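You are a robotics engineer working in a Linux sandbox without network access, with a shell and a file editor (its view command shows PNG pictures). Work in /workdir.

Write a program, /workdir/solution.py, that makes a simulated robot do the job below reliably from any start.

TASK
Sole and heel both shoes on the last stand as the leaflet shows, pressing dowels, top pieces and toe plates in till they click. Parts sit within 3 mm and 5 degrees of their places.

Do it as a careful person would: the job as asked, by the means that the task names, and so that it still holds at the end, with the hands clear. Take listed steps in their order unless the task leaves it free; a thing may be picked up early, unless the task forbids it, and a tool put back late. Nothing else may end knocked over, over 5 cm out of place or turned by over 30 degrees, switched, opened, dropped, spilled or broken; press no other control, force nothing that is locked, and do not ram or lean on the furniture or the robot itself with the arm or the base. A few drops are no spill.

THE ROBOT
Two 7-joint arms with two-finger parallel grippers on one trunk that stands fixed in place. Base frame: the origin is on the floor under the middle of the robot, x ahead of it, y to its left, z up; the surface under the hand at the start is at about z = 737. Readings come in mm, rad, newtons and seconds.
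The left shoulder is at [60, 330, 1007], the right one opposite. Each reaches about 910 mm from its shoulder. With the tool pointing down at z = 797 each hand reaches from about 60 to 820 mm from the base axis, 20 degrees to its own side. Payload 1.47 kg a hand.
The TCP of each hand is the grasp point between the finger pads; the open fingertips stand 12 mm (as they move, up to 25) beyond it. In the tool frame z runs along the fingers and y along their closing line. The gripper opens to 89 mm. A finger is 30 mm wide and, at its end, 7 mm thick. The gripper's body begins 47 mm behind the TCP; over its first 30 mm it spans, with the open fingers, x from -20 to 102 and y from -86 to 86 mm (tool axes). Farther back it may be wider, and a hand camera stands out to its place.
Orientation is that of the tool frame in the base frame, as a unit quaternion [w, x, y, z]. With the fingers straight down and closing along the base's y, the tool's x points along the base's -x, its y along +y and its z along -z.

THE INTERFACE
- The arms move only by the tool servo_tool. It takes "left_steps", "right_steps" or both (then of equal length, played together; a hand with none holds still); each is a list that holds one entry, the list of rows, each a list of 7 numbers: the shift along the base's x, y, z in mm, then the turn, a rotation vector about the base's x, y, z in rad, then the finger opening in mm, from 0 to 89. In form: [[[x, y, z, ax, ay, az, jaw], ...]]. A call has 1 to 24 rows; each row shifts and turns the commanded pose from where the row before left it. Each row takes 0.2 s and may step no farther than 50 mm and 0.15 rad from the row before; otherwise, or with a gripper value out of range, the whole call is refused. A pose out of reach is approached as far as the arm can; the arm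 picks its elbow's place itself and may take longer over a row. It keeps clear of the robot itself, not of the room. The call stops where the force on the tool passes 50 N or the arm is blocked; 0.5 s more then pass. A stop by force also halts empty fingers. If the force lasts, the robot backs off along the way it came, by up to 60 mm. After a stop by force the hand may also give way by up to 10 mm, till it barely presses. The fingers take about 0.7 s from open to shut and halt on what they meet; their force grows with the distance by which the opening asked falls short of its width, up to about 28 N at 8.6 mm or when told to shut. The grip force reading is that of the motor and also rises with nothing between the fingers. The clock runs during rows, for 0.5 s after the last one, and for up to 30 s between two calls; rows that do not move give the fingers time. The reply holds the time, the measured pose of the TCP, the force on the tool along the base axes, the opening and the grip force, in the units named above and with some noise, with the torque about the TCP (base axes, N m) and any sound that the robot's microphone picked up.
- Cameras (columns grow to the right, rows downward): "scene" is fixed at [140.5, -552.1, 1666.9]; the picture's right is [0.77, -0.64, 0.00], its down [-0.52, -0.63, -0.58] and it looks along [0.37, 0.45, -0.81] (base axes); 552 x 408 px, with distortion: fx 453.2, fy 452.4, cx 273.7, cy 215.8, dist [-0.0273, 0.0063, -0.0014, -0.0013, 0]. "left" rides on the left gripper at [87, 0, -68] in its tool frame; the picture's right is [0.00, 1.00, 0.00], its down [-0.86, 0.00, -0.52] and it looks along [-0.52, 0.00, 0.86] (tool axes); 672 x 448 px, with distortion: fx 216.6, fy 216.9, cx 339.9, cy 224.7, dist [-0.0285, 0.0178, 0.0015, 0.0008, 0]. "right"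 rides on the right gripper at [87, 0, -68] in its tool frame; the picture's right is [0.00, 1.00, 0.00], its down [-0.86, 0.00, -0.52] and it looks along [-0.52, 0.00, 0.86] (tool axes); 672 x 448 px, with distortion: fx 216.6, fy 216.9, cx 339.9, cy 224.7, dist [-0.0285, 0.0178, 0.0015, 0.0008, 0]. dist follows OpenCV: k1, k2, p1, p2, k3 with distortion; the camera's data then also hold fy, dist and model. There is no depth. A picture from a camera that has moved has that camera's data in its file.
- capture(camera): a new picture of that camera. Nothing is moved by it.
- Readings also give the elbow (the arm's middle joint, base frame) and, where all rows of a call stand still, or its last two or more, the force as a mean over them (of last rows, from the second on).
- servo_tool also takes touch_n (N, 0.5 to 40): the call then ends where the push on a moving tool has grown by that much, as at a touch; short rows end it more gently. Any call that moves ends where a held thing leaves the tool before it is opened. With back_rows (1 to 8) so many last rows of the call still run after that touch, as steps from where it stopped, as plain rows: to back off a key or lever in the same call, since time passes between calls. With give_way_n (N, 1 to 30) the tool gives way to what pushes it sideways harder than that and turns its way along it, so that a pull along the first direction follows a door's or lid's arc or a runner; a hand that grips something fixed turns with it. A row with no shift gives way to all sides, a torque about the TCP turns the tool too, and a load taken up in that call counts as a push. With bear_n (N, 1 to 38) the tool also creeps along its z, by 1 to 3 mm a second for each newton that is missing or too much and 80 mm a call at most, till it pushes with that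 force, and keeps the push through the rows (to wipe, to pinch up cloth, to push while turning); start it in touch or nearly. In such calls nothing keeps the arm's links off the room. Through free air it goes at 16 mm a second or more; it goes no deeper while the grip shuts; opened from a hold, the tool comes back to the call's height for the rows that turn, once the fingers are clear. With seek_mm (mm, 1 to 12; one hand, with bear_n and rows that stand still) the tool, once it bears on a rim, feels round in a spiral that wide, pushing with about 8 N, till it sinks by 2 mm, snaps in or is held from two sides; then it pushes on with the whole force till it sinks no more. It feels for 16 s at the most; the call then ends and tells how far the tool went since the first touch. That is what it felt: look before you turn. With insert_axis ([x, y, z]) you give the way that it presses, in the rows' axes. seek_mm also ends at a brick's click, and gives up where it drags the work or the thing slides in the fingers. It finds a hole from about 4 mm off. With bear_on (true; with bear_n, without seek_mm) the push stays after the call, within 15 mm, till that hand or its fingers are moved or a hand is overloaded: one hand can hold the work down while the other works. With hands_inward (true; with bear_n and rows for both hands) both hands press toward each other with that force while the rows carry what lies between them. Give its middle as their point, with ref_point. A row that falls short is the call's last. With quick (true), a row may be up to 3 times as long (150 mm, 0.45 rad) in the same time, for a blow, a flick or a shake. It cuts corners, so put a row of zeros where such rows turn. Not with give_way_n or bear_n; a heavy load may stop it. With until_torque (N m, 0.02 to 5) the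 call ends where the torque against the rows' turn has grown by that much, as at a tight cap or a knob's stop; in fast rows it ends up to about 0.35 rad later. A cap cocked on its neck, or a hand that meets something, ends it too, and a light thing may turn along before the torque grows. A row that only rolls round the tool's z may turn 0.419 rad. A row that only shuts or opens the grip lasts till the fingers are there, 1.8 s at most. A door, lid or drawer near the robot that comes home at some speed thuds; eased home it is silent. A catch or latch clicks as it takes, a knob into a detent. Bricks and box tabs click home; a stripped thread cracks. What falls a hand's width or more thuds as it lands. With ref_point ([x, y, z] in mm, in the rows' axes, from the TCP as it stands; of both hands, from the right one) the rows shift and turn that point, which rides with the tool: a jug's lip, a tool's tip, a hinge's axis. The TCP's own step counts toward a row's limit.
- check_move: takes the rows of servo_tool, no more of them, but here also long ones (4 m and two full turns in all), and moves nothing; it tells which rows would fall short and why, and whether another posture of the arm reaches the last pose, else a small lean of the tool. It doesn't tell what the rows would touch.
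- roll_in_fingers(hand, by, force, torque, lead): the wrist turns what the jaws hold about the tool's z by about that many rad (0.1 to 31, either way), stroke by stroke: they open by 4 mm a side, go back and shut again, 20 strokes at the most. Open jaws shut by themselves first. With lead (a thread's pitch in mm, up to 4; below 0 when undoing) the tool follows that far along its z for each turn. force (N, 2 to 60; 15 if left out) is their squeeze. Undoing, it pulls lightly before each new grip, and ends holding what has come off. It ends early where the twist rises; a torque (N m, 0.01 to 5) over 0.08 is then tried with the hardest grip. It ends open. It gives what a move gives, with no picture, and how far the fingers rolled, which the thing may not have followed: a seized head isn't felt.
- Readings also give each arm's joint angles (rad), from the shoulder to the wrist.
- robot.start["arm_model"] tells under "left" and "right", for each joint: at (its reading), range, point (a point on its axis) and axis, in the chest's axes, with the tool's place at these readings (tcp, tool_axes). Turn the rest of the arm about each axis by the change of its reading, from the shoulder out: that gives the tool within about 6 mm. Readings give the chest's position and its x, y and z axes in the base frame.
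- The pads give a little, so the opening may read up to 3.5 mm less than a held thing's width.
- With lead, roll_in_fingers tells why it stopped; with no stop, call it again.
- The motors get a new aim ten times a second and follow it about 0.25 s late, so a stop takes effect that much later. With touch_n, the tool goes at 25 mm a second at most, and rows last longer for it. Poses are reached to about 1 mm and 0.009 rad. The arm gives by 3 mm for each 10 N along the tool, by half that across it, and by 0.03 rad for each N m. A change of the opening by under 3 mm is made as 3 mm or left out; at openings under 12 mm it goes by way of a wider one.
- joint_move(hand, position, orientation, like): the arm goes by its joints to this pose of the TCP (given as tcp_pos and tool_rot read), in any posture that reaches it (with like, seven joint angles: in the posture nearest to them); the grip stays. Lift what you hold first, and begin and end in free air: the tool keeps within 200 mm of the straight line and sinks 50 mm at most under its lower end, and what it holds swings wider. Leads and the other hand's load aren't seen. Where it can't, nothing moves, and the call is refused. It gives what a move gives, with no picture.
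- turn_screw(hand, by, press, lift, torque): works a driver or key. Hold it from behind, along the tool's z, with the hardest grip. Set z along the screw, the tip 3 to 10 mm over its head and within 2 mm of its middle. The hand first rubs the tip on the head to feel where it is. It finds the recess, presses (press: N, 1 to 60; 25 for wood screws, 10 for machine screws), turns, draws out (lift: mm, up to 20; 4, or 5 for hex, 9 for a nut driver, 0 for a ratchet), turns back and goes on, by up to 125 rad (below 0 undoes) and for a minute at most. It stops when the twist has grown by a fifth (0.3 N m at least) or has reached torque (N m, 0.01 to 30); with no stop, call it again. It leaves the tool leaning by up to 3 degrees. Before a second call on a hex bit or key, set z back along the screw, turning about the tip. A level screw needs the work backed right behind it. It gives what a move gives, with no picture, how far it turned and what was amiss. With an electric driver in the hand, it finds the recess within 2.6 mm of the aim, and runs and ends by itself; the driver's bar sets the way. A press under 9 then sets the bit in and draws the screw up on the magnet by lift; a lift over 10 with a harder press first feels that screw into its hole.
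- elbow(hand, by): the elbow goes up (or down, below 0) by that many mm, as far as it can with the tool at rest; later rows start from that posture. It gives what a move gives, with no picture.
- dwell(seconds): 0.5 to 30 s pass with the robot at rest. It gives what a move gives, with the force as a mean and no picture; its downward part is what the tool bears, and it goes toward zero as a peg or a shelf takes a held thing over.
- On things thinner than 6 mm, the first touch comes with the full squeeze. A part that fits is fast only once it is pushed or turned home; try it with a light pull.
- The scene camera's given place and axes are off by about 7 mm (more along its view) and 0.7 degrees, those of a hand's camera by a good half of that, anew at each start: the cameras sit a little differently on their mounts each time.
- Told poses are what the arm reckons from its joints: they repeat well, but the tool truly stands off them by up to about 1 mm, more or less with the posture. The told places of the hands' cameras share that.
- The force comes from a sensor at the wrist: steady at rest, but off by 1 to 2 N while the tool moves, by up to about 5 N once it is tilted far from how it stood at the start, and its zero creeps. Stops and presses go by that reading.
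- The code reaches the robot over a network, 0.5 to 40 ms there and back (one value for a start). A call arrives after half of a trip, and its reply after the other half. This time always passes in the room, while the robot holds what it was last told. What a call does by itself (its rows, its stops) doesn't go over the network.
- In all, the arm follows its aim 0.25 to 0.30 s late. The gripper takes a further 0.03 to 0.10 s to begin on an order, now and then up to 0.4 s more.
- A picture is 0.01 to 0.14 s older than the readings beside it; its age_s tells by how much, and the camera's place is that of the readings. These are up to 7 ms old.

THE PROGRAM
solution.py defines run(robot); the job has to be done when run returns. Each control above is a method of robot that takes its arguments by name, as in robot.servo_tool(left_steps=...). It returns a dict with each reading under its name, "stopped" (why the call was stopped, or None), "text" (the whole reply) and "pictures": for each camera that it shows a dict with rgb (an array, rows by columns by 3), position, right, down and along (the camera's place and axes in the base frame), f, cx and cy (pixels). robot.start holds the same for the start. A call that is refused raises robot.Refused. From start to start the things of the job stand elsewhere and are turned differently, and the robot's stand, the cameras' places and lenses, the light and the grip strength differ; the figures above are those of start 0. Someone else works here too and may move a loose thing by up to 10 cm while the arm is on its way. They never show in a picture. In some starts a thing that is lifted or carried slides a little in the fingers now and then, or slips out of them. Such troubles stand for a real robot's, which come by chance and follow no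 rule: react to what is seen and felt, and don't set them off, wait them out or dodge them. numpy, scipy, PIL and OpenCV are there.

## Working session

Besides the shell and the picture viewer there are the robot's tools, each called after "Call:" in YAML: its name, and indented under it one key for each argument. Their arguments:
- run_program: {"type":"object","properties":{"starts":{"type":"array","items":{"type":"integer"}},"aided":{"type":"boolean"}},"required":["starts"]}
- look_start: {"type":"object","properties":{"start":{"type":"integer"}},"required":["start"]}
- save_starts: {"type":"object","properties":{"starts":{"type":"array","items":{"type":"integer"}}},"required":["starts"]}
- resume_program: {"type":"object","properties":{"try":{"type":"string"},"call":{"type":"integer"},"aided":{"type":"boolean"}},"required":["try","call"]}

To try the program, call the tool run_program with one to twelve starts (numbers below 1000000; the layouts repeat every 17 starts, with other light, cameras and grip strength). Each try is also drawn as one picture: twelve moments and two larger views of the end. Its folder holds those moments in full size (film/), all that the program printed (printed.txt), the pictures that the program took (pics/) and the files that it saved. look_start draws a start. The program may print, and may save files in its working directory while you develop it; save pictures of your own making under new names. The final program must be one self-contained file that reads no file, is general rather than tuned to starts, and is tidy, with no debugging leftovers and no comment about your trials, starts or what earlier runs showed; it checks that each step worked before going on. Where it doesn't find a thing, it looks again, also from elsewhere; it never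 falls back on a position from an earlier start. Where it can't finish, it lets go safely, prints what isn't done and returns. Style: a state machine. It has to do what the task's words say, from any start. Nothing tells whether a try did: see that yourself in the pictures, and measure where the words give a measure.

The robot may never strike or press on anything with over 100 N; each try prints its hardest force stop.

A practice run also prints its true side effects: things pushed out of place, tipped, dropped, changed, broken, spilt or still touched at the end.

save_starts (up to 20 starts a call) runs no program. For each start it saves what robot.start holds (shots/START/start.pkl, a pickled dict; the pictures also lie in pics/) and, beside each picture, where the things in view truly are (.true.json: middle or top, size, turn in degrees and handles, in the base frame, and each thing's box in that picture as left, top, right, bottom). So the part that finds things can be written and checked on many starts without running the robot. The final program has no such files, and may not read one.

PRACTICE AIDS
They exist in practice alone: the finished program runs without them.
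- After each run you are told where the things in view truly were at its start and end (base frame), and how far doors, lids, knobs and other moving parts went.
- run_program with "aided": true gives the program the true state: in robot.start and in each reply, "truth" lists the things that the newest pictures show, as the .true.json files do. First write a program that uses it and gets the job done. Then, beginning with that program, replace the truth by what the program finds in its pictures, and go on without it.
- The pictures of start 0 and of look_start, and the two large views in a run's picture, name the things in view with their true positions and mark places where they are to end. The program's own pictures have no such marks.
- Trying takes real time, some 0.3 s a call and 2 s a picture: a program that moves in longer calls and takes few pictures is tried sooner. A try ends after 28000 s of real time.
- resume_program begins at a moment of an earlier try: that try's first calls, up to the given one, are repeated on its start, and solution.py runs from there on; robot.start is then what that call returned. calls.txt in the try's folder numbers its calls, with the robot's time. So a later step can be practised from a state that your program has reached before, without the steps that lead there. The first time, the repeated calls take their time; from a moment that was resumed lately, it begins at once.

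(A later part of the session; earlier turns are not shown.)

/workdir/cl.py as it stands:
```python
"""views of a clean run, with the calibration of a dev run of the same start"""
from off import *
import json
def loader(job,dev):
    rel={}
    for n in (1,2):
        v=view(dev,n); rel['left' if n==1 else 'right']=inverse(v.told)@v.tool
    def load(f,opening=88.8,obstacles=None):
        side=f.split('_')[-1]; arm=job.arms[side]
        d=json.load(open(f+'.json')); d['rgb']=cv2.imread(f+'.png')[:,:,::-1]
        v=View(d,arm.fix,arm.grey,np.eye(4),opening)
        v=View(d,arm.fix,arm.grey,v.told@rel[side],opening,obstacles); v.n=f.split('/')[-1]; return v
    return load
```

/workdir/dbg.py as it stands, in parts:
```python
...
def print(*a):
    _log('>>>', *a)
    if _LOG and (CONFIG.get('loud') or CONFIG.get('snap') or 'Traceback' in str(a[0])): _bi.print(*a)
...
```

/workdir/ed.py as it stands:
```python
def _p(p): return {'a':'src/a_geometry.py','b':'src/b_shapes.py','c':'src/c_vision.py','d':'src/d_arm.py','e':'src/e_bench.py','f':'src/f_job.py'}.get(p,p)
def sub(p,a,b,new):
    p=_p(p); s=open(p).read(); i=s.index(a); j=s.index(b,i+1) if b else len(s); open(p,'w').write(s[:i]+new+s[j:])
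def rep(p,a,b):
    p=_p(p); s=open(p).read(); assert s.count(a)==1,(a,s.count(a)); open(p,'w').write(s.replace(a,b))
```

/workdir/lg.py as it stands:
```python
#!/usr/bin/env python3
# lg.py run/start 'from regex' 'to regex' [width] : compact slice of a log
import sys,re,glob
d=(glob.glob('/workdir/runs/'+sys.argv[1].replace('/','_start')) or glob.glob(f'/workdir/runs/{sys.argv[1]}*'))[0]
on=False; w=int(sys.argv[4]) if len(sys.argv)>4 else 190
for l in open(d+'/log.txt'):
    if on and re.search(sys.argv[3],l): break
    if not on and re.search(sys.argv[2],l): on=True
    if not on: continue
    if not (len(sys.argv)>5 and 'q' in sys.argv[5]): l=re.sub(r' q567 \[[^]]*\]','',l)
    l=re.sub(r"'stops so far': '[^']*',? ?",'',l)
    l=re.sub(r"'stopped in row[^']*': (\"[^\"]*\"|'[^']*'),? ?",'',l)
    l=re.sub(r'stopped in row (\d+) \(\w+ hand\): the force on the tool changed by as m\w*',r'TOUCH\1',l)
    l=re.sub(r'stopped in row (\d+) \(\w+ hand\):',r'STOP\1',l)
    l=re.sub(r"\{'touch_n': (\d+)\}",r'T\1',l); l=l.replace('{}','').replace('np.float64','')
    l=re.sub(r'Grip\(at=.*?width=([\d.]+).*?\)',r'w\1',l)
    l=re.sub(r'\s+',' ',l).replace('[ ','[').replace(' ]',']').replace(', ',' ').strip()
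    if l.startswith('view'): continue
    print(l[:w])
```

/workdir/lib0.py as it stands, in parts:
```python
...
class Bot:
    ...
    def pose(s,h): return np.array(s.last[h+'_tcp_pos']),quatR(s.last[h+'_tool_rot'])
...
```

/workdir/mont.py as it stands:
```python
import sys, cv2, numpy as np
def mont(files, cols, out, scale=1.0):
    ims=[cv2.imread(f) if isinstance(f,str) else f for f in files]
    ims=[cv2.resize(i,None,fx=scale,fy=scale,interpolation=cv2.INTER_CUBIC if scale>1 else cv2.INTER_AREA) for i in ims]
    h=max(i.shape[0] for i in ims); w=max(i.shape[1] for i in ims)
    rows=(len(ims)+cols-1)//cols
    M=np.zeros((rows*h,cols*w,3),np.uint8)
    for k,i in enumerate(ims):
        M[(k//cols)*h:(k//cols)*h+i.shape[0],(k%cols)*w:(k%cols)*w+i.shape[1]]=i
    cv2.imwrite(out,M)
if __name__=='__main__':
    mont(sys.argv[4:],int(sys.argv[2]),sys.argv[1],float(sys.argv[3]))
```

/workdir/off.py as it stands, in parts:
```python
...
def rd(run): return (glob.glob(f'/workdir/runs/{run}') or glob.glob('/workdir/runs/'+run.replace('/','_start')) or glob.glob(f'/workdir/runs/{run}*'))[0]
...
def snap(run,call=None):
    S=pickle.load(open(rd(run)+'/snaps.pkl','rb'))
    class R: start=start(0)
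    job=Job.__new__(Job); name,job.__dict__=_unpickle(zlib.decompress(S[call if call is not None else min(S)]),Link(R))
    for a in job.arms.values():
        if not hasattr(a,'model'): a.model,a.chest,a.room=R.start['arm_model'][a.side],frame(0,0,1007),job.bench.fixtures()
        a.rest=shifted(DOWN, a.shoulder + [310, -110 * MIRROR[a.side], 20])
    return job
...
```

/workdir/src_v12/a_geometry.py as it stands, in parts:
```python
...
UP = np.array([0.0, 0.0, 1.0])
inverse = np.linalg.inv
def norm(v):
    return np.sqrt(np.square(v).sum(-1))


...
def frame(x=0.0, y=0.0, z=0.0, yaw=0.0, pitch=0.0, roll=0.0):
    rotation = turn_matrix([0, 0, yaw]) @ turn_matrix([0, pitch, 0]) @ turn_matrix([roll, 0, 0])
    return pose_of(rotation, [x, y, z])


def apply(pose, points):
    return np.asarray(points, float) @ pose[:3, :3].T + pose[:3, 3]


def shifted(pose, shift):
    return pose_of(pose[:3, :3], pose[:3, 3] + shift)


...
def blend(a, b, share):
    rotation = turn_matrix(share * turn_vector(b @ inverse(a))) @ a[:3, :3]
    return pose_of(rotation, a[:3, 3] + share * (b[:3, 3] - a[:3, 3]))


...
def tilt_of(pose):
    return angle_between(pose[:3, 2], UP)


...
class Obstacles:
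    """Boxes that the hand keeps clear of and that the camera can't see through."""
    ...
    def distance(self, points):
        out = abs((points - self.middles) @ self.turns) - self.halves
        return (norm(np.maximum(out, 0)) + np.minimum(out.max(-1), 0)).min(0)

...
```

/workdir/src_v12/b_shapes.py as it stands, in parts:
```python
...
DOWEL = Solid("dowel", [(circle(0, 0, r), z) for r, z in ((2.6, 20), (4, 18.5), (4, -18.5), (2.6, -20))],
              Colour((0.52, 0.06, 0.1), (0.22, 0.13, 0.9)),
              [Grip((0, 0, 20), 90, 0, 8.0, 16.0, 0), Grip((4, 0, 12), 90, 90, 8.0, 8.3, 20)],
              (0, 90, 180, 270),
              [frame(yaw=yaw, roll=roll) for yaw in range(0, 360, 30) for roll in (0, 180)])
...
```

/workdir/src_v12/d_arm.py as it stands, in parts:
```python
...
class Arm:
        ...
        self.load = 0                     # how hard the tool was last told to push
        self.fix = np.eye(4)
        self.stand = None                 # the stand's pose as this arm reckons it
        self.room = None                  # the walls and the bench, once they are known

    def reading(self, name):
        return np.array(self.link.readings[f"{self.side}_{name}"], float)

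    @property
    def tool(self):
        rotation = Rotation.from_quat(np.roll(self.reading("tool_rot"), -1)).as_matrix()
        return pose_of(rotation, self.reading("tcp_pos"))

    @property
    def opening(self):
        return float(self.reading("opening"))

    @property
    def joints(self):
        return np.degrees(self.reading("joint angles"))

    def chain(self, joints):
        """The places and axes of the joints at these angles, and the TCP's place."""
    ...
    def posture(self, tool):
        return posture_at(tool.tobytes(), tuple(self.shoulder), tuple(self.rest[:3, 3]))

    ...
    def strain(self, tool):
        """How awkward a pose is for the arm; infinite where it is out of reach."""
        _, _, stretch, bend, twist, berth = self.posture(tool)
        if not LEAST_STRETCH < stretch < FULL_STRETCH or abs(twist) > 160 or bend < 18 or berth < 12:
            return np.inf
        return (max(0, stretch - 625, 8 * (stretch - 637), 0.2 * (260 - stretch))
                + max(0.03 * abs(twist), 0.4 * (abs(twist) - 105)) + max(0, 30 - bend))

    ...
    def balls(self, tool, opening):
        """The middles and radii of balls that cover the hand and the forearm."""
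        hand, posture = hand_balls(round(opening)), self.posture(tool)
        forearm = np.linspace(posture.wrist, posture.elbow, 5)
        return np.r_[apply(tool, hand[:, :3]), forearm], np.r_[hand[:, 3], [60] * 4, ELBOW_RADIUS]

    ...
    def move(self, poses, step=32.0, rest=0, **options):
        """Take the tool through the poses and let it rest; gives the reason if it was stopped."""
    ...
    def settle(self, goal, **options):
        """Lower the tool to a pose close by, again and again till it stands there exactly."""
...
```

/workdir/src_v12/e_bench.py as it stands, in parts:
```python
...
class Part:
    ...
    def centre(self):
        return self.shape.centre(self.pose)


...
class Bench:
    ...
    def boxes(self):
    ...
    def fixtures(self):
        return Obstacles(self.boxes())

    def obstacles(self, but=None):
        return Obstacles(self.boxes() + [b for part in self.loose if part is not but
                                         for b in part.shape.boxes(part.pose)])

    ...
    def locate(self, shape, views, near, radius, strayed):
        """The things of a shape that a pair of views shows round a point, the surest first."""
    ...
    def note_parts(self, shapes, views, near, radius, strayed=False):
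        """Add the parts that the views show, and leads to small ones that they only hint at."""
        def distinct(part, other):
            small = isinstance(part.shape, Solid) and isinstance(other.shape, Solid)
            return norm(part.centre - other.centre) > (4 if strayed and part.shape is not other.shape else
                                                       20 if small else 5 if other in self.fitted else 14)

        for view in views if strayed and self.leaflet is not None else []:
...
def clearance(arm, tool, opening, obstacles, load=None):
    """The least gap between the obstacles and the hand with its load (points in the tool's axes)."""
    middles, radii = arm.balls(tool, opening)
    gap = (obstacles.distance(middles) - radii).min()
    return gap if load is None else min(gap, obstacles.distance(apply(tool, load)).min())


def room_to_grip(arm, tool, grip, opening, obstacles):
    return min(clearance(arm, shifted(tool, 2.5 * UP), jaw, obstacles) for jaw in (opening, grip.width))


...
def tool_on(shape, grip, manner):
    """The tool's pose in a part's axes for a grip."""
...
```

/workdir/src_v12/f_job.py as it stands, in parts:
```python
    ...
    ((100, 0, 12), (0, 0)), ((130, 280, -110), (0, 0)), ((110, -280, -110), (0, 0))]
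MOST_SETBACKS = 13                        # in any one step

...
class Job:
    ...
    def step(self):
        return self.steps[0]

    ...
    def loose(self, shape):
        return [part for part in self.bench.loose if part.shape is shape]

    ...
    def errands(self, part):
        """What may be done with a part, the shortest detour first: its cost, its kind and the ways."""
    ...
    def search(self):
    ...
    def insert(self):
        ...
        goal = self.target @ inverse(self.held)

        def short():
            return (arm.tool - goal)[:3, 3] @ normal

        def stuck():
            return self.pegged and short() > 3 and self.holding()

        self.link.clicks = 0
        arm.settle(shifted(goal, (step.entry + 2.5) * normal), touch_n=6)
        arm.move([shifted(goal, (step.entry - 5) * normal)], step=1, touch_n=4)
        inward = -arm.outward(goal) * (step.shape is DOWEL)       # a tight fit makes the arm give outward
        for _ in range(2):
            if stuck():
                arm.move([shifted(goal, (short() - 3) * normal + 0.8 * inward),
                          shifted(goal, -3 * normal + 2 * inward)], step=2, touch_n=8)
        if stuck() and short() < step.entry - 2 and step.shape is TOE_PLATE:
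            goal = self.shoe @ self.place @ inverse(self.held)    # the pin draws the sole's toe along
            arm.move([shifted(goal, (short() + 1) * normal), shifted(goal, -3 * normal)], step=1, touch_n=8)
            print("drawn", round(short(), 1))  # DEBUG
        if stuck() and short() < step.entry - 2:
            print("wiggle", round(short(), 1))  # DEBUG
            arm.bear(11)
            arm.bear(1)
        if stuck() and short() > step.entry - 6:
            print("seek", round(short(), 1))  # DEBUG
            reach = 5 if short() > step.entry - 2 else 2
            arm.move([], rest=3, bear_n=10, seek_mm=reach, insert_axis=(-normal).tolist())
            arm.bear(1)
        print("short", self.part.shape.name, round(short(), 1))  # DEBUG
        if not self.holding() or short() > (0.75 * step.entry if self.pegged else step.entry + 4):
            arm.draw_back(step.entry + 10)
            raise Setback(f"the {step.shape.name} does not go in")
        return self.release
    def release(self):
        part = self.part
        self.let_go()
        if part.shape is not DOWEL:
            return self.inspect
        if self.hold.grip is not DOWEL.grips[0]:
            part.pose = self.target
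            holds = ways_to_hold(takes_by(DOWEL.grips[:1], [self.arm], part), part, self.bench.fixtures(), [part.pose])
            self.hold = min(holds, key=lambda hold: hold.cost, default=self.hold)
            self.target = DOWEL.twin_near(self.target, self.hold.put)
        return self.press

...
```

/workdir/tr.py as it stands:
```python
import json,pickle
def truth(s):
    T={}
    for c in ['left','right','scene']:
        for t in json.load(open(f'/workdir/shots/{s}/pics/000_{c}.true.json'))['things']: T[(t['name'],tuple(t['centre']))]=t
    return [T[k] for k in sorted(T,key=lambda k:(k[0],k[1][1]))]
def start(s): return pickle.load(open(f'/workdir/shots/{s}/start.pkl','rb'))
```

```bash
cd /workdir && cat > t89.py <<'E'
import glob,re
for f in sorted(glob.glob('runs/0[2345]*/log.txt')):
    L=open(f).read()
    for m in re.finditer(r'== approach \[(\d+)\] dowel[^\n]*\n\s*plan (\w+) cost (\d+) w(\S+) \(([^)]*)\) pick [^\n]*? tilt (\S+) put [^\n]* tilt (\S+)\n',L):
        rest=L[m.end():]; end=re.search(r'== (next_step|recover)',rest); seg=rest[:end.end()] if end else rest
        if float(m[7])<160 or float(m[6])<160:
            print(f[5:-8],m[1],m[2][0],m[3],m[5],m[6],m[7],'|',' '.join(x[4:40] for x in re.findall(r'>>> [^\n]*',seg) if 'HOLD' not in x or 'via' in x))
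E
python3 t89.py | cut -c1-230
```

```text
020_start6 5 l 115 False, 0, 32 122.0 148.0 | Setback: the dowel is not where it w
020_start6 5 l 115 False, 180, 32 122.0 148.0 | Setback: the dowel is not where it w
020_start6 6 l 116 False, 180, 32 122.0 148.0 | Setback: the dowel is not where it w
020_start6 6 l 140 False, 180, 32 147.9 122.0 | Setback: the dowel is not where it w
020_start6 6 r 143 False, 0, 32 117.7 148.0 | Setback: the dowel is not where it w
020_start6 6 r 143 False, 180, 32 118.0 148.0 | Setback: the dowel is not where it w
020_start6 6 l 148 False, 0, -32 147.7 122.0 | Setback: the dowel is not where it w
020_start6 6 l 119 False, 180, 32 121.9 148.0 | Setback: the dowel is not where it w
020_start6 6 l 116 False, 0, 32 122.0 148.0 | Setback: the dowel is not where it w
020_start6 6 r 166 False, 180, 32 147.9 122.0 | Setback: the dowel is not where it w
020_start6 6 l 123 False, 180, 32 148.2 122.0 | Setback: the dowel is not where it w
028_start11 7 l 184 False, 180, 32 147.9 122.0 | Setback: the grip has missed
028_start11 7 r 174 False, 180, 32 140.4 122.0 | Setback: the grip has missed
028_start11 7 r 173 False, 180, 32 139.3 122.0 | Setback: the grip has missed
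028_start11 7 r 192 False, 0, -56 118.1 146.0 | Setback: the grip has missed
028_start11 7 r 185 False, 180, 40 133.0 130.0 | Setback: the grip has missed
028_start11 7 r 175 False, 180, 32 141.7 122.0 | Setback: the grip has missed
028_start11 7 r 176 False, 180, 32 140.9 122.0 | Setback: the grip has missed
028_start11 7 r 175 False, 180, 32 141.6 122.0 | Setback: the grip has missed
028_start11 7 l 189 False, 0, -32 148.0 122.0 | Setback: the arm does not get there
028_start4 6 l 141 False, 180, 32 147.5 122.0 | short dowel 5.8 before 5.0 pressed 0 48 2.1 before 4.7 pressed 0 42 -120.0 Setback: the dowel does not go home
034_start28 7 l 139 False, 0, 0, 0 148.2 176.2 | HOLD l 139 40 (0, 0, 0, 0) via set d Setback: the dowel is not where it w
036_start1 5 l 142 False, 180, -56, 0 137.7 124.0 | Setback: the dowel is not where it w
036_start1 5 l 148 False, 0, -32, 0 141.7 122.0 | Setback: the dowel is not where it w
036_start1 5 l 145 False, 180, 32, 0 145.5 122.0 | Setback: the dowel is not where it w
036_start12 5 l 170 False, 180, 32, 0 148.0 122.0 | Setback: the dowel is not where it w
036_start12 5 r 68 False, 180, 0, 0 140.8 180.0 | HOLD r 68 8 (0, 180, 0, 0) via set d Setback: the dowel is not where it w
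036_start15 6 l 144 False, 180, 32, 0 148.0 122.0 | short dowel 5.2 before 4.7 pressed 1 26 -1.8
036_start15 7 l 131 False, 180, 32, 0 147.9 122.0 | Setback: the dowel is not where it w
036_start15 7 l 135 False, 0, -56, 0 145.3 124.0 | Setback: the dowel is not where it w
036_start2 6 l 147 False, 180, 32, 0 148.0 122.0 | short dowel 6.8 before 5.8 pressed 1 26 -1.5
036_start2 7 l 143 False, 180, 32, 0 147.8 122.0 | DROP [30. 60. 36.] Setback: dropped
036_start2 7 l 130 False, 0, 32, 0 122.0 148.0 | Setback: the dowel is not where it w
036_start4 5 l 205 False, 0, -48, 0 132.5 138.0 | Setback: the dowel is not where it w
036_start4 5 l 160 False, 180, 32, 0 147.9 122.0 | short dowel 3.8 before 6.3 pressed 1 26 -1.5
036_start4 6 r 183 False, 0, -32, 0 148.0 122.0 | tight DROP [ 3. -0. 58.] Setback: dropped
036_start4 6 l 162 False, 180, 32, 0 148.0 122.0 | Setback: the dowel is not where it w
036_start4 6 l 151 False, 0, -40, 0 129.7 130.0 | Setback: the dowel is not where it w
036_start4 6 r 188 False, 180, 32, 0 148.0 122.0 | Setback: the dowel is not where it w
036_start4 6 l 157 False, 180, 32, 0 147.9 122.0 | Setback: the dowel is not where it w
036_start4 7 l 142 False, 180, 32, 0 147.9 122.0 | Setback: the dowel is not where it w
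036_start4 7 r 175 False, 180, 32, 0 147.9 122.0 | Setback: the dowel is not where it w
036_start9 6 r 170 False, 180, 32, 0 147.8 122.0 | DROP [ 0. 60. 36.] Setback: dropped
036_start9 6 r 156 False, 180, 48, 0 138.1 132.0 | Setback: the dowel is not where it w
036_start9 6 l 142 False, 180, 32, 0 147.3 122.0 | Setback: the dowel is not where it w
038_start0 6 l 130 False, 180, 32, 0 148.0 122.0 | Setback: the dowel is not where it w
038_start0 6 l 151 False, 0, -40, 0 139.4 130.0 | DROP [ 75. 117.  56.] Setback: dropped
038_start0 6 r 182 False, 180, 32, 0 148.0 122.0 | short dowel 7.3 before 5.6 pressed 1 26 -0.0
038_start0 7 l 116 False, 180, 24, 0 156.5 156.0 | HOLD l 116 8 (0, 180, 24, 0) via set Setback: the grip has missed
038_start0 7 l 120 False, 0, -16, 0 137.1 164.0 | HOLD l 120 8 (0, 0, -16, 0) via set  Setback: the dowel is not where it w
038_start0 7 l 143 False, 180, 40, 0 164.3 140.0 | HOLD l 143 8 (0, 180, 40, 0) via set Setback: the grip has missed
038_start0 7 l 188 False, 180, 32, 0 136.6 122.0 | Setback: the fingers do not get roun
038_start0 7 l 220 False, 0, -40, 0 133.1 130.0 | Setback: the grip has missed
038_start0 7 l 197 False, 180, 32, 0 138.4 122.0 | Setback: the fingers do not get roun
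038_start0 7 l 217 False, 0, -48, 0 128.2 138.0 | Setback: the grip has missed
038_start12 6 r 156 False, 180, 32, 0 148.0 122.0 | DROP [ 28. -74.  78.] Setback: dropped
038_start12 6 l 158 False, 180, 32, 0 148.0 122.0 | short dowel 6.9 before 5.7 pressed 1 26 -1.0
038_start12 7 r 147 False, 180, 32, 0 153.9 122.0 | Setback: the grip has missed
038_start14 5 l 148 False, 180, 32, 0 142.5 122.0 | short dowel 6.9 before 6.4 pressed 1 26 -0.2
038_start14 7 r 196 False, 0, -24, 0 145.0 156.0 | HOLD r 196 8 (0, 0, -24, 0) via set  Setback: the fingers do not get roun
038_start14 7 r 179 False, 180, 24, 0 145.1 156.0 | HOLD r 179 8 (0, 180, 24, 0) via set Setback: the fingers do not get roun
038_start14 7 r 232 False, 180, 32, 0 140.1 122.0 | tight Setback: the grip has missed
038_start14 7 r 247 False, 180, 32, 0 137.6 122.0 | tight Setback: the dowel is not where it w
038_start14 7 r 307 False, 0, -32, 0 139.3 122.0 | tight Setback: the fingers do not get roun
038_start14 7 r 235 False, 180, 32, 0 139.7 122.0 | tight Setback: the grip has missed
038_start14 7 r 170 False, 0, -24, 0 143.1 156.0 | HOLD r 170 8 (0, 0, -24, 0) via set  Setback: the fingers do not get roun
038_start14 7 r 174 False, 180, -24, 0 142.7 156.0 | HOLD r 174 8 (0, 180, -24, 0) via se Setback: the fingers do not get roun
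038_start14 7 r 312 False, 0, -32, 0 137.7 122.0 | tight Setback: the grip has missed
038_start2 6 r 170 False, 180, 32, 0 148.0 122.0 | DROP [-3. 27. 59.] Setback: dropped
038_start3 6 r 202 False, 0, -56, 0 124.0 146.0 | DROP [ 12. -94.  59.] Setback: dropped
038_start3 6 l 158 False, 180, 32, 0 153.0 122.0 | Setback: the grip has missed
038_start3 6 r 147 False, 180, 32, 0 165.5 122.0 | short dowel 5.6 before 5.9 pressed 1 38 -1.6
038_start3 7 r 170 False, 180, 32, 0 147.0 122.0 | DROP [76. 62. 42.] Setback: dropped
038_start3 7 l 139 False, 180, 32, 0 147.7 122.0 | Setback: the dowel is not where it w
038_start3 7 l 141 False, 0, -32, 0 148.0 122.0 | wiggle 7.4 short dowel 5.4 before 5.4 pressed 1 26 -1.0
038_start5 5 r 142 False, 180, 32, 0 148.0 122.0 | DROP [ 135. -335.  -28.] Setback: dropped
038_start5 6 r 166 False, 180, 32, 0 148.0 122.0 | short dowel 5.2 before 4.6 pressed 1 26 -1.6
038_start5 7 l 209 False, 180, 40, 0 130.9 130.0 | Setback: the dowel is not where it w
038_start5 7 l 209 False, 180, 40, 0 132.2 130.0 | Setback: the dowel is not where it w
038_start5 7 l 144 False, 180, 32, 0 143.5 148.0 | HOLD l 144 8 (0, 180, 32, 0) via set Setback: the grip has missed
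038_start5 7 r 143 False, 180, 16, 0 146.2 164.0 | HOLD r 143 8 (0, 180, 16, 0) via set Setback: the grip has missed
038_start5 7 r 151 False, 0, -16, 0 149.1 164.0 | HOLD r 151 8 (0, 0, -16, 0) via set  Setback: the grip has missed
038_start5 7 l 163 False, 180, 24, 0 139.5 156.0 | HOLD l 163 8 (0, 180, 24, 0) via set Setback: the dowel is not where it w
038_start5 7 l 134 False, 180, 24, 0 144.3 156.0 | HOLD l 134 8 (0, 180, 24, 0) via set Setback: the dowel is not where it w
038_start7 6 r 172 False, 180, 40, 0 130.6 130.0 | short dowel 4.8 before 3.1 pressed 1 26 -2.5
038_start7 7 r 175 False, 180, 32, 0 136.4 122.0 | Setback: the fingers do not get roun
038_start7 7 r 178 False, 0, -48, 0 129.2 138.0 | tight Setback: the fingers do not get roun
038_start7 7 r 168 False, 180, 32, 0 137.8 122.0 | tight Setback: the fingers do not get roun
038_start7 7 r 177 False, 0, -48, 0 129.5 138.0 | tight Setback: the fingers do not get roun
038_start7 7 l 98 False, 0, -16, 0 147.1 164.0 | HOLD l 98 8 (0, 0, -16, 0) via set d Setback: the grip has missed
038_start7 7 l 99 False, 0, -16, 0 148.0 164.0 | HOLD l 99 8 (0, 0, -16, 0) via set d tight
038_start7 7 l 146 False, 180, 32, 0 146.6 122.0 | DROP [121.  57.  38.] Setback: dropped
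038_start7 7 l 143 False, 0, -32, 0 145.2 122.0 | seek 12.6 short dowel 6.6 before -6.0 Setback: the dowel does not go home
038_start7 7 l 165 False, 0, -32, 0 142.3 122.0 | tight short dowel 6.3 before 6.6 pressed 1 38 -0.4
038_start9 7 l 173 False, 180, 32, 0 148.0 122.0 | DROP [37. 70. 36.] Setback: dropped
038_start9 7 l 146 False, 0, -32, 0 147.9 122.0 | short dowel 5.0 before 5.3 pressed 1 26 -0.9
046_start1 7 r 178 False, 180, 40, 0 150.4 130.0 | DROP [18. 13. 79.] Setback: dropped
046_start11 6 r 172 False, 180, 32, 0 147.9 122.0 | short dowel 7.2 before 5.9 pressed 1 26 -1.7
046_start11 7 r 134 False, 0, -16, 0 146.7 164.0 | HOLD r 134 8 (0, 0, -16, 0) via set  tight Setback: the grip has missed
046_start11 7 l 225 False, 0, -48, 0 132.0 132.0 | HOLD l 225 8 (0, 0, -48, 0) via set  tight Setback: the grip has missed
046_start11 7 l 222 False, 0, -32, 0 139.0 148.0 | HOLD l 222 8 (0, 0, -32, 0) via set  tight tight tight Setback: the arm does not get there
046_start11 7 l 245 False, 180, 32, 0 139.0 148.0 | HOLD l 245 8 (0, 180, 32, 0) via set Setback: stopped in row 2 (left hand
046_start11 7 l 222 False, 0, -32, 0 139.0 148.0 | HOLD l 222 8 (0, 0, -32, 0) via set  tight Setback: stopped in row 10 (left han
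046_start11 7 l 245 False, 180, 32, 0 139.0 148.0 | HOLD l 245 8 (0, 180, 32, 0) via set tight tight Setback: the grip has missed
046_start11 7 r 266 False, 0, -40, 0 120.6 140.0 | HOLD r 266 8 (0, 0, -40, 0) via set  Setback: the grip has missed
046_start11 7 r 189 False, 0, -32, 0 136.6 148.0 | HOLD r 189 8 (0, 0, -32, 0) via set  tight Setback: the grip has missed
046_start11 7 r 258 False, 180, -16, 0 117.4 164.0 | HOLD r 258 8 (0, 180, -16, 0) via se tight Setback: the fingers do not get roun
046_start11 7 l 219 False, 180, 48, 0 132.6 132.0 | HOLD l 219 8 (0, 180, 48, 0) via set tight tight Setback: the grip has missed
046_start11 7 r 217 False, 0, -56, 0 117.2 124.0 | HOLD r 217 8 (0, 0, -56, 0) via set  Setback: the grip has missed
046_start11 7 r 216 False, 0, -56, 0 117.1 124.0 | HOLD r 216 8 (0, 0, -56, 0) via set  Setback: the grip has missed
046_start11 7 r 227 False, 0, -40, 0 122.5 140.0 | HOLD r 227 8 (0, 0, -40, 0) via set  Setback: the grip has missed
046_start12 6 r 183 False, 180, 32, 0 147.9 122.0 | Setback: the grip has missed
046_start12 6 r 203 False, 0, -56, 0 123.9 146.0 | wiggle 9.1 short dowel 5.8 before 6.0 pressed 1 38 -1.9
046_start12 7 r 202 False, 180, 32, 0 147.9 122.0 | DROP [ 91. 252.  23.] Setback: dropped
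046_start12 7 l 172 False, 180, 32, 0 148.0 122.0 | short dowel 6.5 before 6.3 pressed 1 38 -0.4
046_start13 7 r 116 False, 0, -16, 0 159.4 164.0 | HOLD r 116 8 (0, 0, -16, 0) via set 
046_start13 7 l 133 False, 180, 32, 0 148.0 122.0 | DROP [42. 59. 56.] Setback: dropped
046_start13 7 l 144 False, 0, -32, 0 147.8 122.0 | wiggle 9.9 short dowel 5.8 before 5.9 pressed 1 38 -1.3
046_start15 7 l 159 False, 180, 32, 0 168.4 122.0 | DROP [ 102. -214.   48.] Setback: dropped
046_start15 7 r 171 False, 180, 32, 0 147.9 122.0 | wiggle 10.0 short dowel 7.2 before 6.0 pressed 1 38 -0.2
046_start16 6 l 158 False, 180, 40, 0 139.9 130.0 | short dowel 4.9 before 5.5 pressed 1 26 -0.9
046_start16 7 r 166 False, 180, 32, 0 148.0 122.0 | DROP [  88. -136.   30.] Setback: dropped
046_start16 7 r 233 False, 0, -40, 0 140.0 130.0 | tight tight short dowel 6.0 before 5.8 pressed 1 38 -3.1
046_start3 7 r 195 False, 0, 0, 0 136.5 135.8 | HOLD r 195 40 (0, 0, 0, 0) via set d Setback: the fingers do not get roun
046_start3 7 r 190 False, 0, 0, 0 135.1 133.7 | HOLD r 190 40 (0, 0, 0, 0) via set d Setback: the grip has missed
046_start3 7 r 196 False, 0, 0, 0 135.1 178.9 | HOLD r 196 40 (0, 0, 0, 0) via set d Setback: the grip has missed
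046_start3 7 r 180 False, 0, 0, 0 135.7 178.6 | HOLD r 180 40 (0, 0, 0, 0) via set d Setback: the fingers do not get roun
046_start3 7 r 240 False, 0, 0, 0 135.7 179.3 | HOLD r 240 40 (0, 0, 0, 0) via set d Setback: the fingers do not get roun
046_start3 7 r 243 False, 0, 0, 0 135.1 178.8 | HOLD r 243 40 (0, 0, 0, 0) via set d Setback: the grip has missed
046_start3 7 r 259 False, 0, 0, 0 135.7 179.6 | HOLD r 259 40 (0, 0, 0, 0) via set d Setback: the fingers do not get roun
046_start3 7 r 154 False, 0, 0, 0 140.5 174.3 | HOLD r 154 40 (0, 0, 0, 0) via set d tight Setback: the fingers do not get roun
046_start3 7 r 171 False, 0, 0, 0 135.7 175.3 | HOLD r 171 40 (0, 0, 0, 0) via set d Setback: the fingers do not get roun
046_start3 7 r 283 False, 0, 0, 0 134.8 176.1 | HOLD r 283 40 (0, 0, 0, 0) via set d tight Setback: the fingers do not get roun
046_start4 7 r 149 False, 180, 24, 0 143.5 156.0 | HOLD r 149 8 (0, 180, 24, 0) via set tight tight
046_start4 7 r 159 False, 180, 32, 0 147.4 122.0 | DROP [30. 60. 36.] Setback: dropped
046_start4 7 l 168 False, 0, 0, 0 157.9 171.5 | HOLD l 168 40 (0, 0, 0, 0) via set d tight tight Setback: the fingers do not get roun
046_start4 7 l 125 False, 0, 0, 0 137.4 167.2 | HOLD l 125 40 (0, 0, 0, 0) via set d Setback: the grip has missed
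046_start4 7 l 124 False, 0, 0, 0 141.9 169.6 | HOLD l 124 40 (0, 0, 0, 0) via set d Setback: the fingers do not get roun
046_start4 7 l 129 False, 0, 0, 0 141.5 172.9 | HOLD l 129 40 (0, 0, 0, 0) via set d tight Setback: the fingers do not get roun
046_start4 7 l 137 False, 0, 0, 0 142.0 173.2 | HOLD l 137 40 (0, 0, 0, 0) via set d Setback: the fingers do not get roun
046_start4 7 l 135 False, 0, 0, 0 140.3 172.1 | HOLD l 135 40 (0, 0, 0, 0) via set d tight Setback: the fingers do not get roun
046_start4 7 r 166 False, 0, 0, 0 150.3 177.3 | HOLD r 166 40 (0, 0, 0, 0) via set d Setback: the fingers do not get roun
046_start4 7 l 140 False, 0, 0, 0 140.3 171.6 | HOLD l 140 40 (0, 0, 0, 0) via set d Setback: the fingers do not get roun
046_start4 7 l 129 False, 0, 0, 0 141.4 178.1 | HOLD l 129 40 (0, 0, 0, 0) via set d tight Setback: the fingers do not get roun
046_start4 7 l 133 False, 0, 0, 0 141.0 178.6 | HOLD l 133 40 (0, 0, 0, 0) via set d tight Setback: the fingers do not get roun
046_start4 7 r 173 False, 0, 0, 0 148.7 177.6 | HOLD r 173 40 (0, 0, 0, 0) via set d Setback: the fingers do not get roun
046_start6 5 l 132 False, 180, 32, 0 150.0 122.0 | wiggle 9.6 short dowel 6.2 before 5.2 pressed 1 38 -1.5
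046_start6 6 l 155 False, 180, 32, 0 148.0 122.0 | tight short dowel 6.8 before 9.0 Setback: the dowel does not go home
046_start6 7 r 248 False, 180, 32, 0 147.9 122.0 | tight DROP [  48. -136.   53.] Setback: dropped
046_start6 7 r 160 False, 0, 0, 0 141.1 141.2 | HOLD r 160 40 (0, 0, 0, 0) via set d Setback: the fingers do not get roun
046_start6 7 r 151 False, 0, 0, 0 140.8 140.8 | HOLD r 151 40 (0, 0, 0, 0) via set d
046_start6 7 l 117 False, 180, 32, 0 148.0 122.0 | Setback: the dowel is not where it w
046_start9 6 l 145 False, 180, 32, 0 147.9 122.0 | DROP [-64. -46. -60.] Setback: dropped
046_start9 6 l 158 False, 0, -32, 0 148.0 122.0 | short dowel 6.2 before 5.7 pressed 1 26 -1.2
046_start9 7 l 93 False, 0, 0, 0 148.8 174.8 | HOLD l 93 40 (0, 0, 0, 0) via set do Setback: the fingers do not get roun
046_start9 7 l 113 False, 0, 0, 0 158.8 175.4 | HOLD l 113 40 (0, 0, 0, 0) via set d Setback: the fingers do not get roun
046_start9 7 l 115 False, 0, 0, 0 146.3 168.0 | HOLD l 115 40 (0, 0, 0, 0) via set d Setback: the fingers do not get roun
046_start9 7 l 107 False, 0, 0, 0 143.8 168.1 | HOLD l 107 40 (0, 0, 0, 0) via set d Setback: the fingers do not get roun
046_start9 7 l 101 False, 0, 0, 0 143.2 168.1 | HOLD l 101 40 (0, 0, 0, 0) via set d Setback: the grip has missed
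046_start9 7 l 231 False, 0, 8, 0 152.1 172.0 | HOLD l 231 8 (0, 0, 8, 0) via set do Setback: the fingers do not get roun
046_start9 7 l 194 False, 180, 32, 0 146.5 122.0 | Setback: the fingers do not get roun
048_start3 7 r 249 False, 0, 0, 0 135.1 172.1 | HOLD r 249 40 (0, 0, 0, 0) via set d Setback: the grip has missed
048_start3 7 l 285 False, 0, 0, 0 150.8 177.7 | HOLD l 285 40 (0, 0, 0, 0) via set d Setback: the fingers do not get roun
048_start3 7 l 188 False, 0, 0, 0 145.9 172.8 | HOLD l 188 40 (0, 0, 0, 0) via set d tight Setback: the fingers do not get roun
048_start3 7 r 182 False, 0, 0, 0 136.3 164.3 | HOLD r 182 40 (0, 0, 0, 0) via set d Setback: the dowel is not where it w
049_start3 7 r 79 False, 0, 0, 0 140.0 140.0 | HOLD r 79 0 (0, 0, 0, 0) via rake
049_start3 7 l 118 False, 0, 0, 0 140.0 140.0 | HOLD l 118 0 (0, 0, 0, 0) via rake
049_start3 7 r 77 False, 0, 0, 0 140.0 140.0 | HOLD r 77 0 (0, 0, 0, 0) via rake
049_start3 7 r 359 False, 180, 32, 0 143.1 122.0 | Setback: the fingers do not get roun
050_start3 7 r 69 False, 0, 0, 0 140.0 140.0 | HOLD r 69 0 (0, 0, 0, 0) via rake
050_start3 7 r 64 False, 0, 0, 0 140.0 140.0 | HOLD r 64 0 (0, 0, 0, 0) via rake
050_start3 7 l 126 False, 0, 0, 0 158.8 178.2 | HOLD l 126 40 (0, 0, 0, 0) via set d Setback: the fingers do not get roun
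051_start56 7 r 152 False, 180, 32, 0 147.0 122.0 | Setback: the dowel is not where it w
051_start56 7 l 134 False, 180, 32, 0 149.9 122.0 | short dowel 7.1 before -6.9 Setback: the dowel does not go home
053_start69 7 l 154 False, 0, -32, 0 148.0 122.0 | tight wiggle 6.7 short dowel 6.1 before 4.9 pressed 1 26 -0.3
056_start78 7 r 188 False, 180, 32, 0 148.0 122.0 | seek 14.1 short dowel 3.3 Setback: the dowel does not go in
056_start78 7 l 127 False, 180, 32, 0 148.0 122.0 | wiggle 5.9 short dowel 5.2 before 5.5 pressed 1 38 -2.4
```

```bash
cd /workdir && ./lg.py 059/90 'find .19\]' 'carry .19\]' 200 2>/dev/null | head -24; cat > t90.py <<'E'
from cl import *
import re
L=open(rd('059/90')+'/log.txt').read(); call=int(re.search(r'== find .19.*call (\d+)',L)[1])
job=snap('059/90',call); load=loader(job,'059/90'); P='runs/058_start90/pics/'
part=job.loose(TOE_PLATE)[0]; arm=job.arms['left']; say('plate',ps(part.pose),'stand',ps(job.bench.stand))
V=[load(P+n,34) for n in ('585_left','587_left')]
for v in V: say(ps(v.tool))
own=Obstacles(TOE_PLATE.boxes(part.pose))
say([round(float(clearance(arm,blend(V[0].tool,V[1].tool,s),34,own)),1) for s in np.linspace(0,1,11)])
W=[load(P+n,88.8,job.bench.fixtures()) for n in ('589_left','599_left')]
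job.bench.locate(TOE_PLATE,W,part.centre,200,True)
E
python3 t90.py
```

```text
== find [19] toe plate left call 504 real 929
== plan [19] toe plate left call 504 real 929
#505 t1028 r 24 [-295.3 -356.7 104.4] j0 -> [370.2 -441.1 1027.6] F [-0.1 0.5 0.2] o 0.0 g 20.3 E1/4/368
#506 t1029 r 1 [0. 0. 0.] j0 -> [370.6 -440.8 1027.6] F [0.0 0.5 0.3] o 0.0 g 20.4 E1/5/368
== approach [19] toe plate left call 506 real 935
plan left cost 134 w20.9 (False 0 -56 0) pick [526.28 96.48 792.7] yaw -117.2 tilt 124.0 put [665.6 54.14 918.31] yaw -90.3 tilt 124.0
>>> HOLD l 134 21 (0 0 -56 0)
#507 t1034 l 24 [238.58 -305.48 -241.91] j34 -> [606.9 134.9 786.1] F [-0.9 -0.1 1.2] o 34.0 g 0.0 E-1/3/581
#508 t1035 l 1 [0. 0. 0.] j34 -> [606.6 134.8 786.0] F [-0.9 0.2 0.9] o 34.0 g 0.1 E-1/3/580
fit toe plate v[91] q0.89 s1.00 [520.31 88.01 771.75] yaw -27.5 tilt 0.2 d [-0.28 0.41 -0.38] [0.11 0.11 -0.23]
>>> tight
#510 t1041 l 13 [-72.85 -23.29 17.54] j34 T10 -> [533.6 111.9 803.2] F [-0.8 0.3 0.8] o 34.0 g 0.1 E-1/3/513
fit toe plate v[91 92] q0.94 s1.00 [519.6 87.58 770.72] yaw -27.5 tilt 0.5 d [-0.71 -0.41 -1.03] [0.35 0.11 -0.03]
fit toe plate v[91 92] q0.93 s1.00 [519.6 87.61 770.73] yaw -27.4 tilt 0.0 d [0.01 0.01 0.01] [0. -0. 0.09]
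== grasp [19] toe plate left call 511 real 944
#512 t1043 l 6 [-8.33 -15.25 -12.03] j34 T5 -> [525.5 96.3 790.3] F [-0.9 0.3 0.8] o 34.0 g 0.1 E-1/5/507
#513 t1044 l 3 [-0.1 0.11 0.6] j34 T5 -> [525.6 96.6 791.7] F [-0.8 0.0 0.9] o 34.0 g 0.0 E-2/6/506
#514 t1046 l 8 [0. 0. 0.] j9 -> [525.6 96.6 791.7] F [-0.7 0.1 0.9] o 20.7 g 27.1 E-2/6/506
#515 t1048 l 5 [6. 11.14 26.79] j9 -> [530.9 108.0 818.8] F [-0.9 0.3 0.4] o 20.7 g 27.9 E-1/4/508
plate [520.59  87.6  772.12] yaw -27.2 tilt 0.0 stand [455.6  -18.7  867.25] yaw -0.2 tilt 0.0
[607.76 135.47 785.16] yaw -117.4 tilt 124.1
[533.36 110.37 802.77] yaw -117.3 tilt 124.1
[40.9, 34.3, 28.5, 24.0, 19.7, 16.0, 12.5, 8.8, 5.0, 2.9, 7.7]
  locate toe plate v['589_left', '599_left'] 1.3s [547.94  52.32 755.48] yaw 155.7 tilt 180.0
```

```bash
cd /workdir && cat > t91.py <<'E'
from off import *
import off,re
L=open(rd('059/90')+'/log.txt').read(); call=int(re.search(r'== find .19.*call (\d+)',L)[1])
job=snap('059/90',call); part=job.loose(TOE_PLATE)[0]; b=job.bench
part.pose=frame(547.94,52.32,755.48,155.7,0,180); obs=b.obstacles(part); arms=job.arms.values()
say(apply(inverse(b.stand),part.centre),b.level)
R=[]
for arm in arms:
  for grip in TOE_PLATE.grips+END_GRIPS[TOE_PLATE]:
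    for turn in (0,180):
      for lean in (40,48,56,64,72,80,-40,-48,-56,-64,-72,-80):
        tool=part.pose@tool_on(TOE_PLATE,grip,Manner(True,turn,lean))
        R.append((round(float(room_to_grip(arm,tool,grip,grip.width+13,obs)),1),arm.side[0],grip.width,grip.yaw,turn,lean,round(float(arm.strain(tool)),1),round(arm.posture(tool).stretch),round(arm.posture(tool).bend)))
for r in sorted(R,reverse=True)[:22]: say(r)
E
python3 t91.py
```

```text
[  91.07   71.85 -109.77] 742.7479588930963
(-4.1, 'r', 20.9, 0, 180, -64, inf, 797, 133)
(-4.1, 'l', 20.9, 0, 180, -64, 14.9, 537, 80)
(-6.0, 'r', 20.9, 0, 180, -56, inf, 770, 128)
(-6.0, 'l', 20.9, 0, 180, -56, 13.8, 525, 73)
(-8.3, 'r', 20.9, 0, 180, -48, inf, 740, 122)
(-8.3, 'l', 20.9, 0, 180, -48, 12.2, 514, 66)
(-8.8, 'r', 5.0, 0, 180, -64, inf, 795, 134)
(-8.8, 'l', 5.0, 0, 180, -64, 14.7, 536, 80)
(-9.3, 'r', 5.0, 0, 180, -72, inf, 816, 139)
(-9.3, 'l', 5.0, 0, 180, -72, 15.6, 548, 87)
(-10.0, 'r', 5.0, 0, 180, -56, inf, 769, 128)
(-10.0, 'l', 5.0, 0, 180, -56, 13.5, 525, 73)
(-11.8, 'r', 5.0, 45, 180, -80, inf, 693, 119)
(-11.8, 'l', 5.0, 45, 180, -80, inf, 405, 21)
(-11.9, 'r', 5.0, 0, 180, -48, inf, 740, 122)
(-11.9, 'r', 5.0, 0, 0, 48, inf, 740, 122)
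(-11.9, 'l', 5.0, 0, 180, -48, 11.9, 514, 66)
(-11.9, 'l', 5.0, 0, 0, 48, 1.4, 514, 66)
(-12.0, 'l', 5.0, 0, 180, -80, 16.2, 559, 91)
(-13.3, 'r', 20.9, 0, 180, -72, inf, 821, 139)
(-13.3, 'l', 20.9, 0, 180, -72, 15.8, 550, 87)
(-13.7, 'r', 5.0, 45, 180, -72, inf, 681, 116)
```

```bash
cd /workdir && cat >> t91.py <<'E'
say('--'); R=[]; arm=job.arms['left']; B=b.boxes()
for bite in (5.0,7.0,9.0):
  for yaw in range(0,180,15):
    grip=Grip((0,0,-12),yaw,0,5.0,bite,20)
    for turn in (0,180):
      for lean in (48,56,64,-48,-56,-64):
        tool=part.pose@tool_on(TOE_PLATE,grip,Manner(True,turn,lean))
        m,r=arm.balls(shifted(tool,2.5*UP),11); i=np.argmin(obs.distance(m)-r)
        if arm.strain(tool)<np.inf: R.append((round(float(room_to_grip(arm,tool,grip,11,obs)),1),bite,yaw,turn,lean,apply(inverse(tool),m[i]).round(),apply(inverse(b.stand),m[i]).round(),r[i]))
for r in sorted(R,key=lambda r:-r[0])[:10]: say(r)
E
python3 t91.py | sed -n '/^--/,$p'
```

```text
--
(-8.8, 9.0, 0, 180, -64, array([15.,  8., 15.]), array([ 81.,  65., -73.]), np.float64(2.0))
(-8.8, 9.0, 165, 0, -64, array([15.,  7., 15.]), array([ 80.,  68., -73.]), np.float64(2.0))
(-10.0, 7.0, 0, 180, -56, array([15.,  8., 15.]), array([ 81.,  65., -72.]), np.float64(2.0))
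(-10.0, 9.0, 0, 180, -56, array([12., 11.,  4.]), array([ 82.,  75., -71.]), np.float64(6.0))
(-10.3, 9.0, 15, 180, -64, array([12., 11.,  4.]), array([ 81.,  74., -71.]), np.float64(6.0))
(-10.8, 7.0, 0, 180, -64, array([15.,  8., 15.]), array([ 82.,  66., -71.]), np.float64(2.0))
(-10.8, 7.0, 15, 180, -64, array([15.,  8., 15.]), array([ 83.,  64., -71.]), np.float64(2.0))
(-10.8, 7.0, 165, 0, -64, array([15.,  7., 15.]), array([ 81.,  69., -71.]), np.float64(2.0))
(-11.2, 7.0, 15, 0, 56, array([-12., -11.,   4.]), array([ 81.,  73., -69.]), np.float64(6.0))
(-11.2, 7.0, 15, 180, -56, array([12., 11.,  4.]), array([ 81.,  73., -69.]), np.float64(6.0))
```

```bash
cd /workdir && python3 - <<'E'
from ed import *
rep('e','''            return norm(part.centre - other.centre) > (4 if strayed and part.shape is not other.shape else
                                                       20 if small else 5 if other in self.fitted else 14)
''','''            unlike = part.shape is not other.shape or other in self.fitted and abs(tilt_of(part.pose) - 90) < 45
            return norm(part.centre - other.centre) > (4 if strayed and unlike else
                                                       20 if small else 5 if other in self.fitted else 14)
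''')
rep('f','''MOST_SETBACKS = 13 ''','''# Where to tap for the hole with a dowel that is held by its side: across the closing line, and along it.
TAPS = ((0, 0), (2, 0), (-2, 0), (4, 0), (-4, 0), (1, 2), (-1, 2), (-1, -2), (1, -2), (6, 0), (-6, 0), (0, 0))
MOST_SETBACKS = 13 ''')
rep('f','''        self.link.clicks = 0
        arm.settle(shifted(goal, (step.entry + 2.5) * normal), touch_n=6)
        arm.move([shifted(goal, (step.entry - 5) * normal)], step=1, touch_n=4)
''','''        self.link.clicks = 0
        taps = TAPS @ np.array([np.cross(UP, goal[:3, 1]), goal[:3, 1]])
        for goal in [shifted(goal, tap) for tap in taps] if self.sideways else [goal]:
            arm.settle(shifted(goal, (step.entry + 2.5) * normal), touch_n=6)
            arm.move([shifted(goal, (step.entry - 5) * normal)], step=1, touch_n=4)
            if self.sideways: print("tap", round(short(), 1))  # DEBUG
            if short() < step.entry - 2:
                break
''')
rep('f','''        if stuck() and short() > step.entry - 6:
''','''        if stuck() and (short() > step.entry - 6 or step.shape is DOWEL):    # a jammed dowel would spring out
''')
rep('f','''    @property
    def soled(self):''','''    @property
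    def sideways(self):
        """Whether a dowel is held by its side."""
        return self.part.shape is DOWEL and self.hold.grip != DOWEL.grips[0]

    @property
    def soled(self):''')
rep('f','''        if self.hold.grip is not DOWEL.grips[0]:
''','''        if self.sideways:
''')
E
cat > t92.py <<'E'
from cl import *
job=snap('059/95',187); load=loader(job,'059/95'); P='runs/058_start95/pics/'; b=job.bench
b.loose.remove(min(job.loose(DOWEL),key=lambda p:p.centre[1])); base=list(b.loose)
for names in (('284_left','286_left'),('309_left','311_left'),('348_left','351_left')):
    b.loose=list(base); V=[load(P+n,88.8,b.fixtures()) for n in names]
    b.note_parts([DOWEL],V,np.array([562,22,875.]),200,strayed=True)
    for part in b.loose[len(base):]:
        say('NEW',ps(inverse(job.shoe)@part.pose),(inverse(job.shoe)@part.pose)[:3,2])
        for d,e,H in job.errands(part):
            H=list(H)
            if H: h=min(H,key=lambda h:h.cost); say(d,e,round(h.cost),h.arm.side,h.grip,h.manner)
            if d>150: break
E
python3 t92.py
```

```text
  locate dowel v['284_left', '286_left'] 3.3s [577.73  21.32 863.87] yaw 87.0 tilt 90.0
NEW [45.27 -2.3   4.23] yaw 82.1 tilt 90.0 [ 0.99 -0.14 -0.  ]
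0 insert 185 left Grip(at=(4, 0, 12), yaw=90, pitch=90, width=8.0, bite=8.3, cost=20) Manner(under=False, turn=180, lean=32, roll=0)
120 set down 109 left Grip(at=(4, 0, 0), yaw=90, pitch=90, width=8.0, bite=8.3, cost=0) Manner(under=False, turn=0, lean=-8, roll=0)
180 set down 106 left Grip(at=None, yaw=2, pitch=0, width=np.float64(40.047954900856325), bite=6.0, cost=np.float64(21.37078786809446)) Manner(under=False, turn=0, lean=0, roll=0)
  locate dowel v['309_left', '311_left'] 3.3s [544.24  37.84 864.41] yaw -159.5 tilt 90.0
NEW [13.31 17.01  4.77] yaw -164.4 tilt 90.0 [ 0.27 -0.96  0.  ]
0 insert 149 left Grip(at=(4, 0, 12), yaw=90, pitch=90, width=8.0, bite=8.3, cost=20) Manner(under=False, turn=0, lean=-48, roll=0)
  locate dowel v['348_left', '351_left'] 4.1s [535.02   5.37 863.69] yaw 124.1 tilt 90.0
NEW [  1.35 -14.55   4.05] yaw 119.2 tilt 90.0 [0.87 0.49 0.  ]
0 insert 178 left Grip(at=(4, 0, 12), yaw=90, pitch=90, width=8.0, bite=8.3, cost=20) Manner(under=False, turn=180, lean=32, roll=0)
120 set down 83 left Grip(at=(4, 0, 21), yaw=90, pitch=90, width=8.0, bite=8.3, cost=21) Manner(under=False, turn=0, lean=0, roll=0)
180 set down 56 left Grip(at=None, yaw=7, pitch=0, width=np.float64(39.99839991650043), bite=6.0, cost=np.float64(0.7950997598563302)) Manner(under=False, turn=0, lean=0, roll=0)
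```

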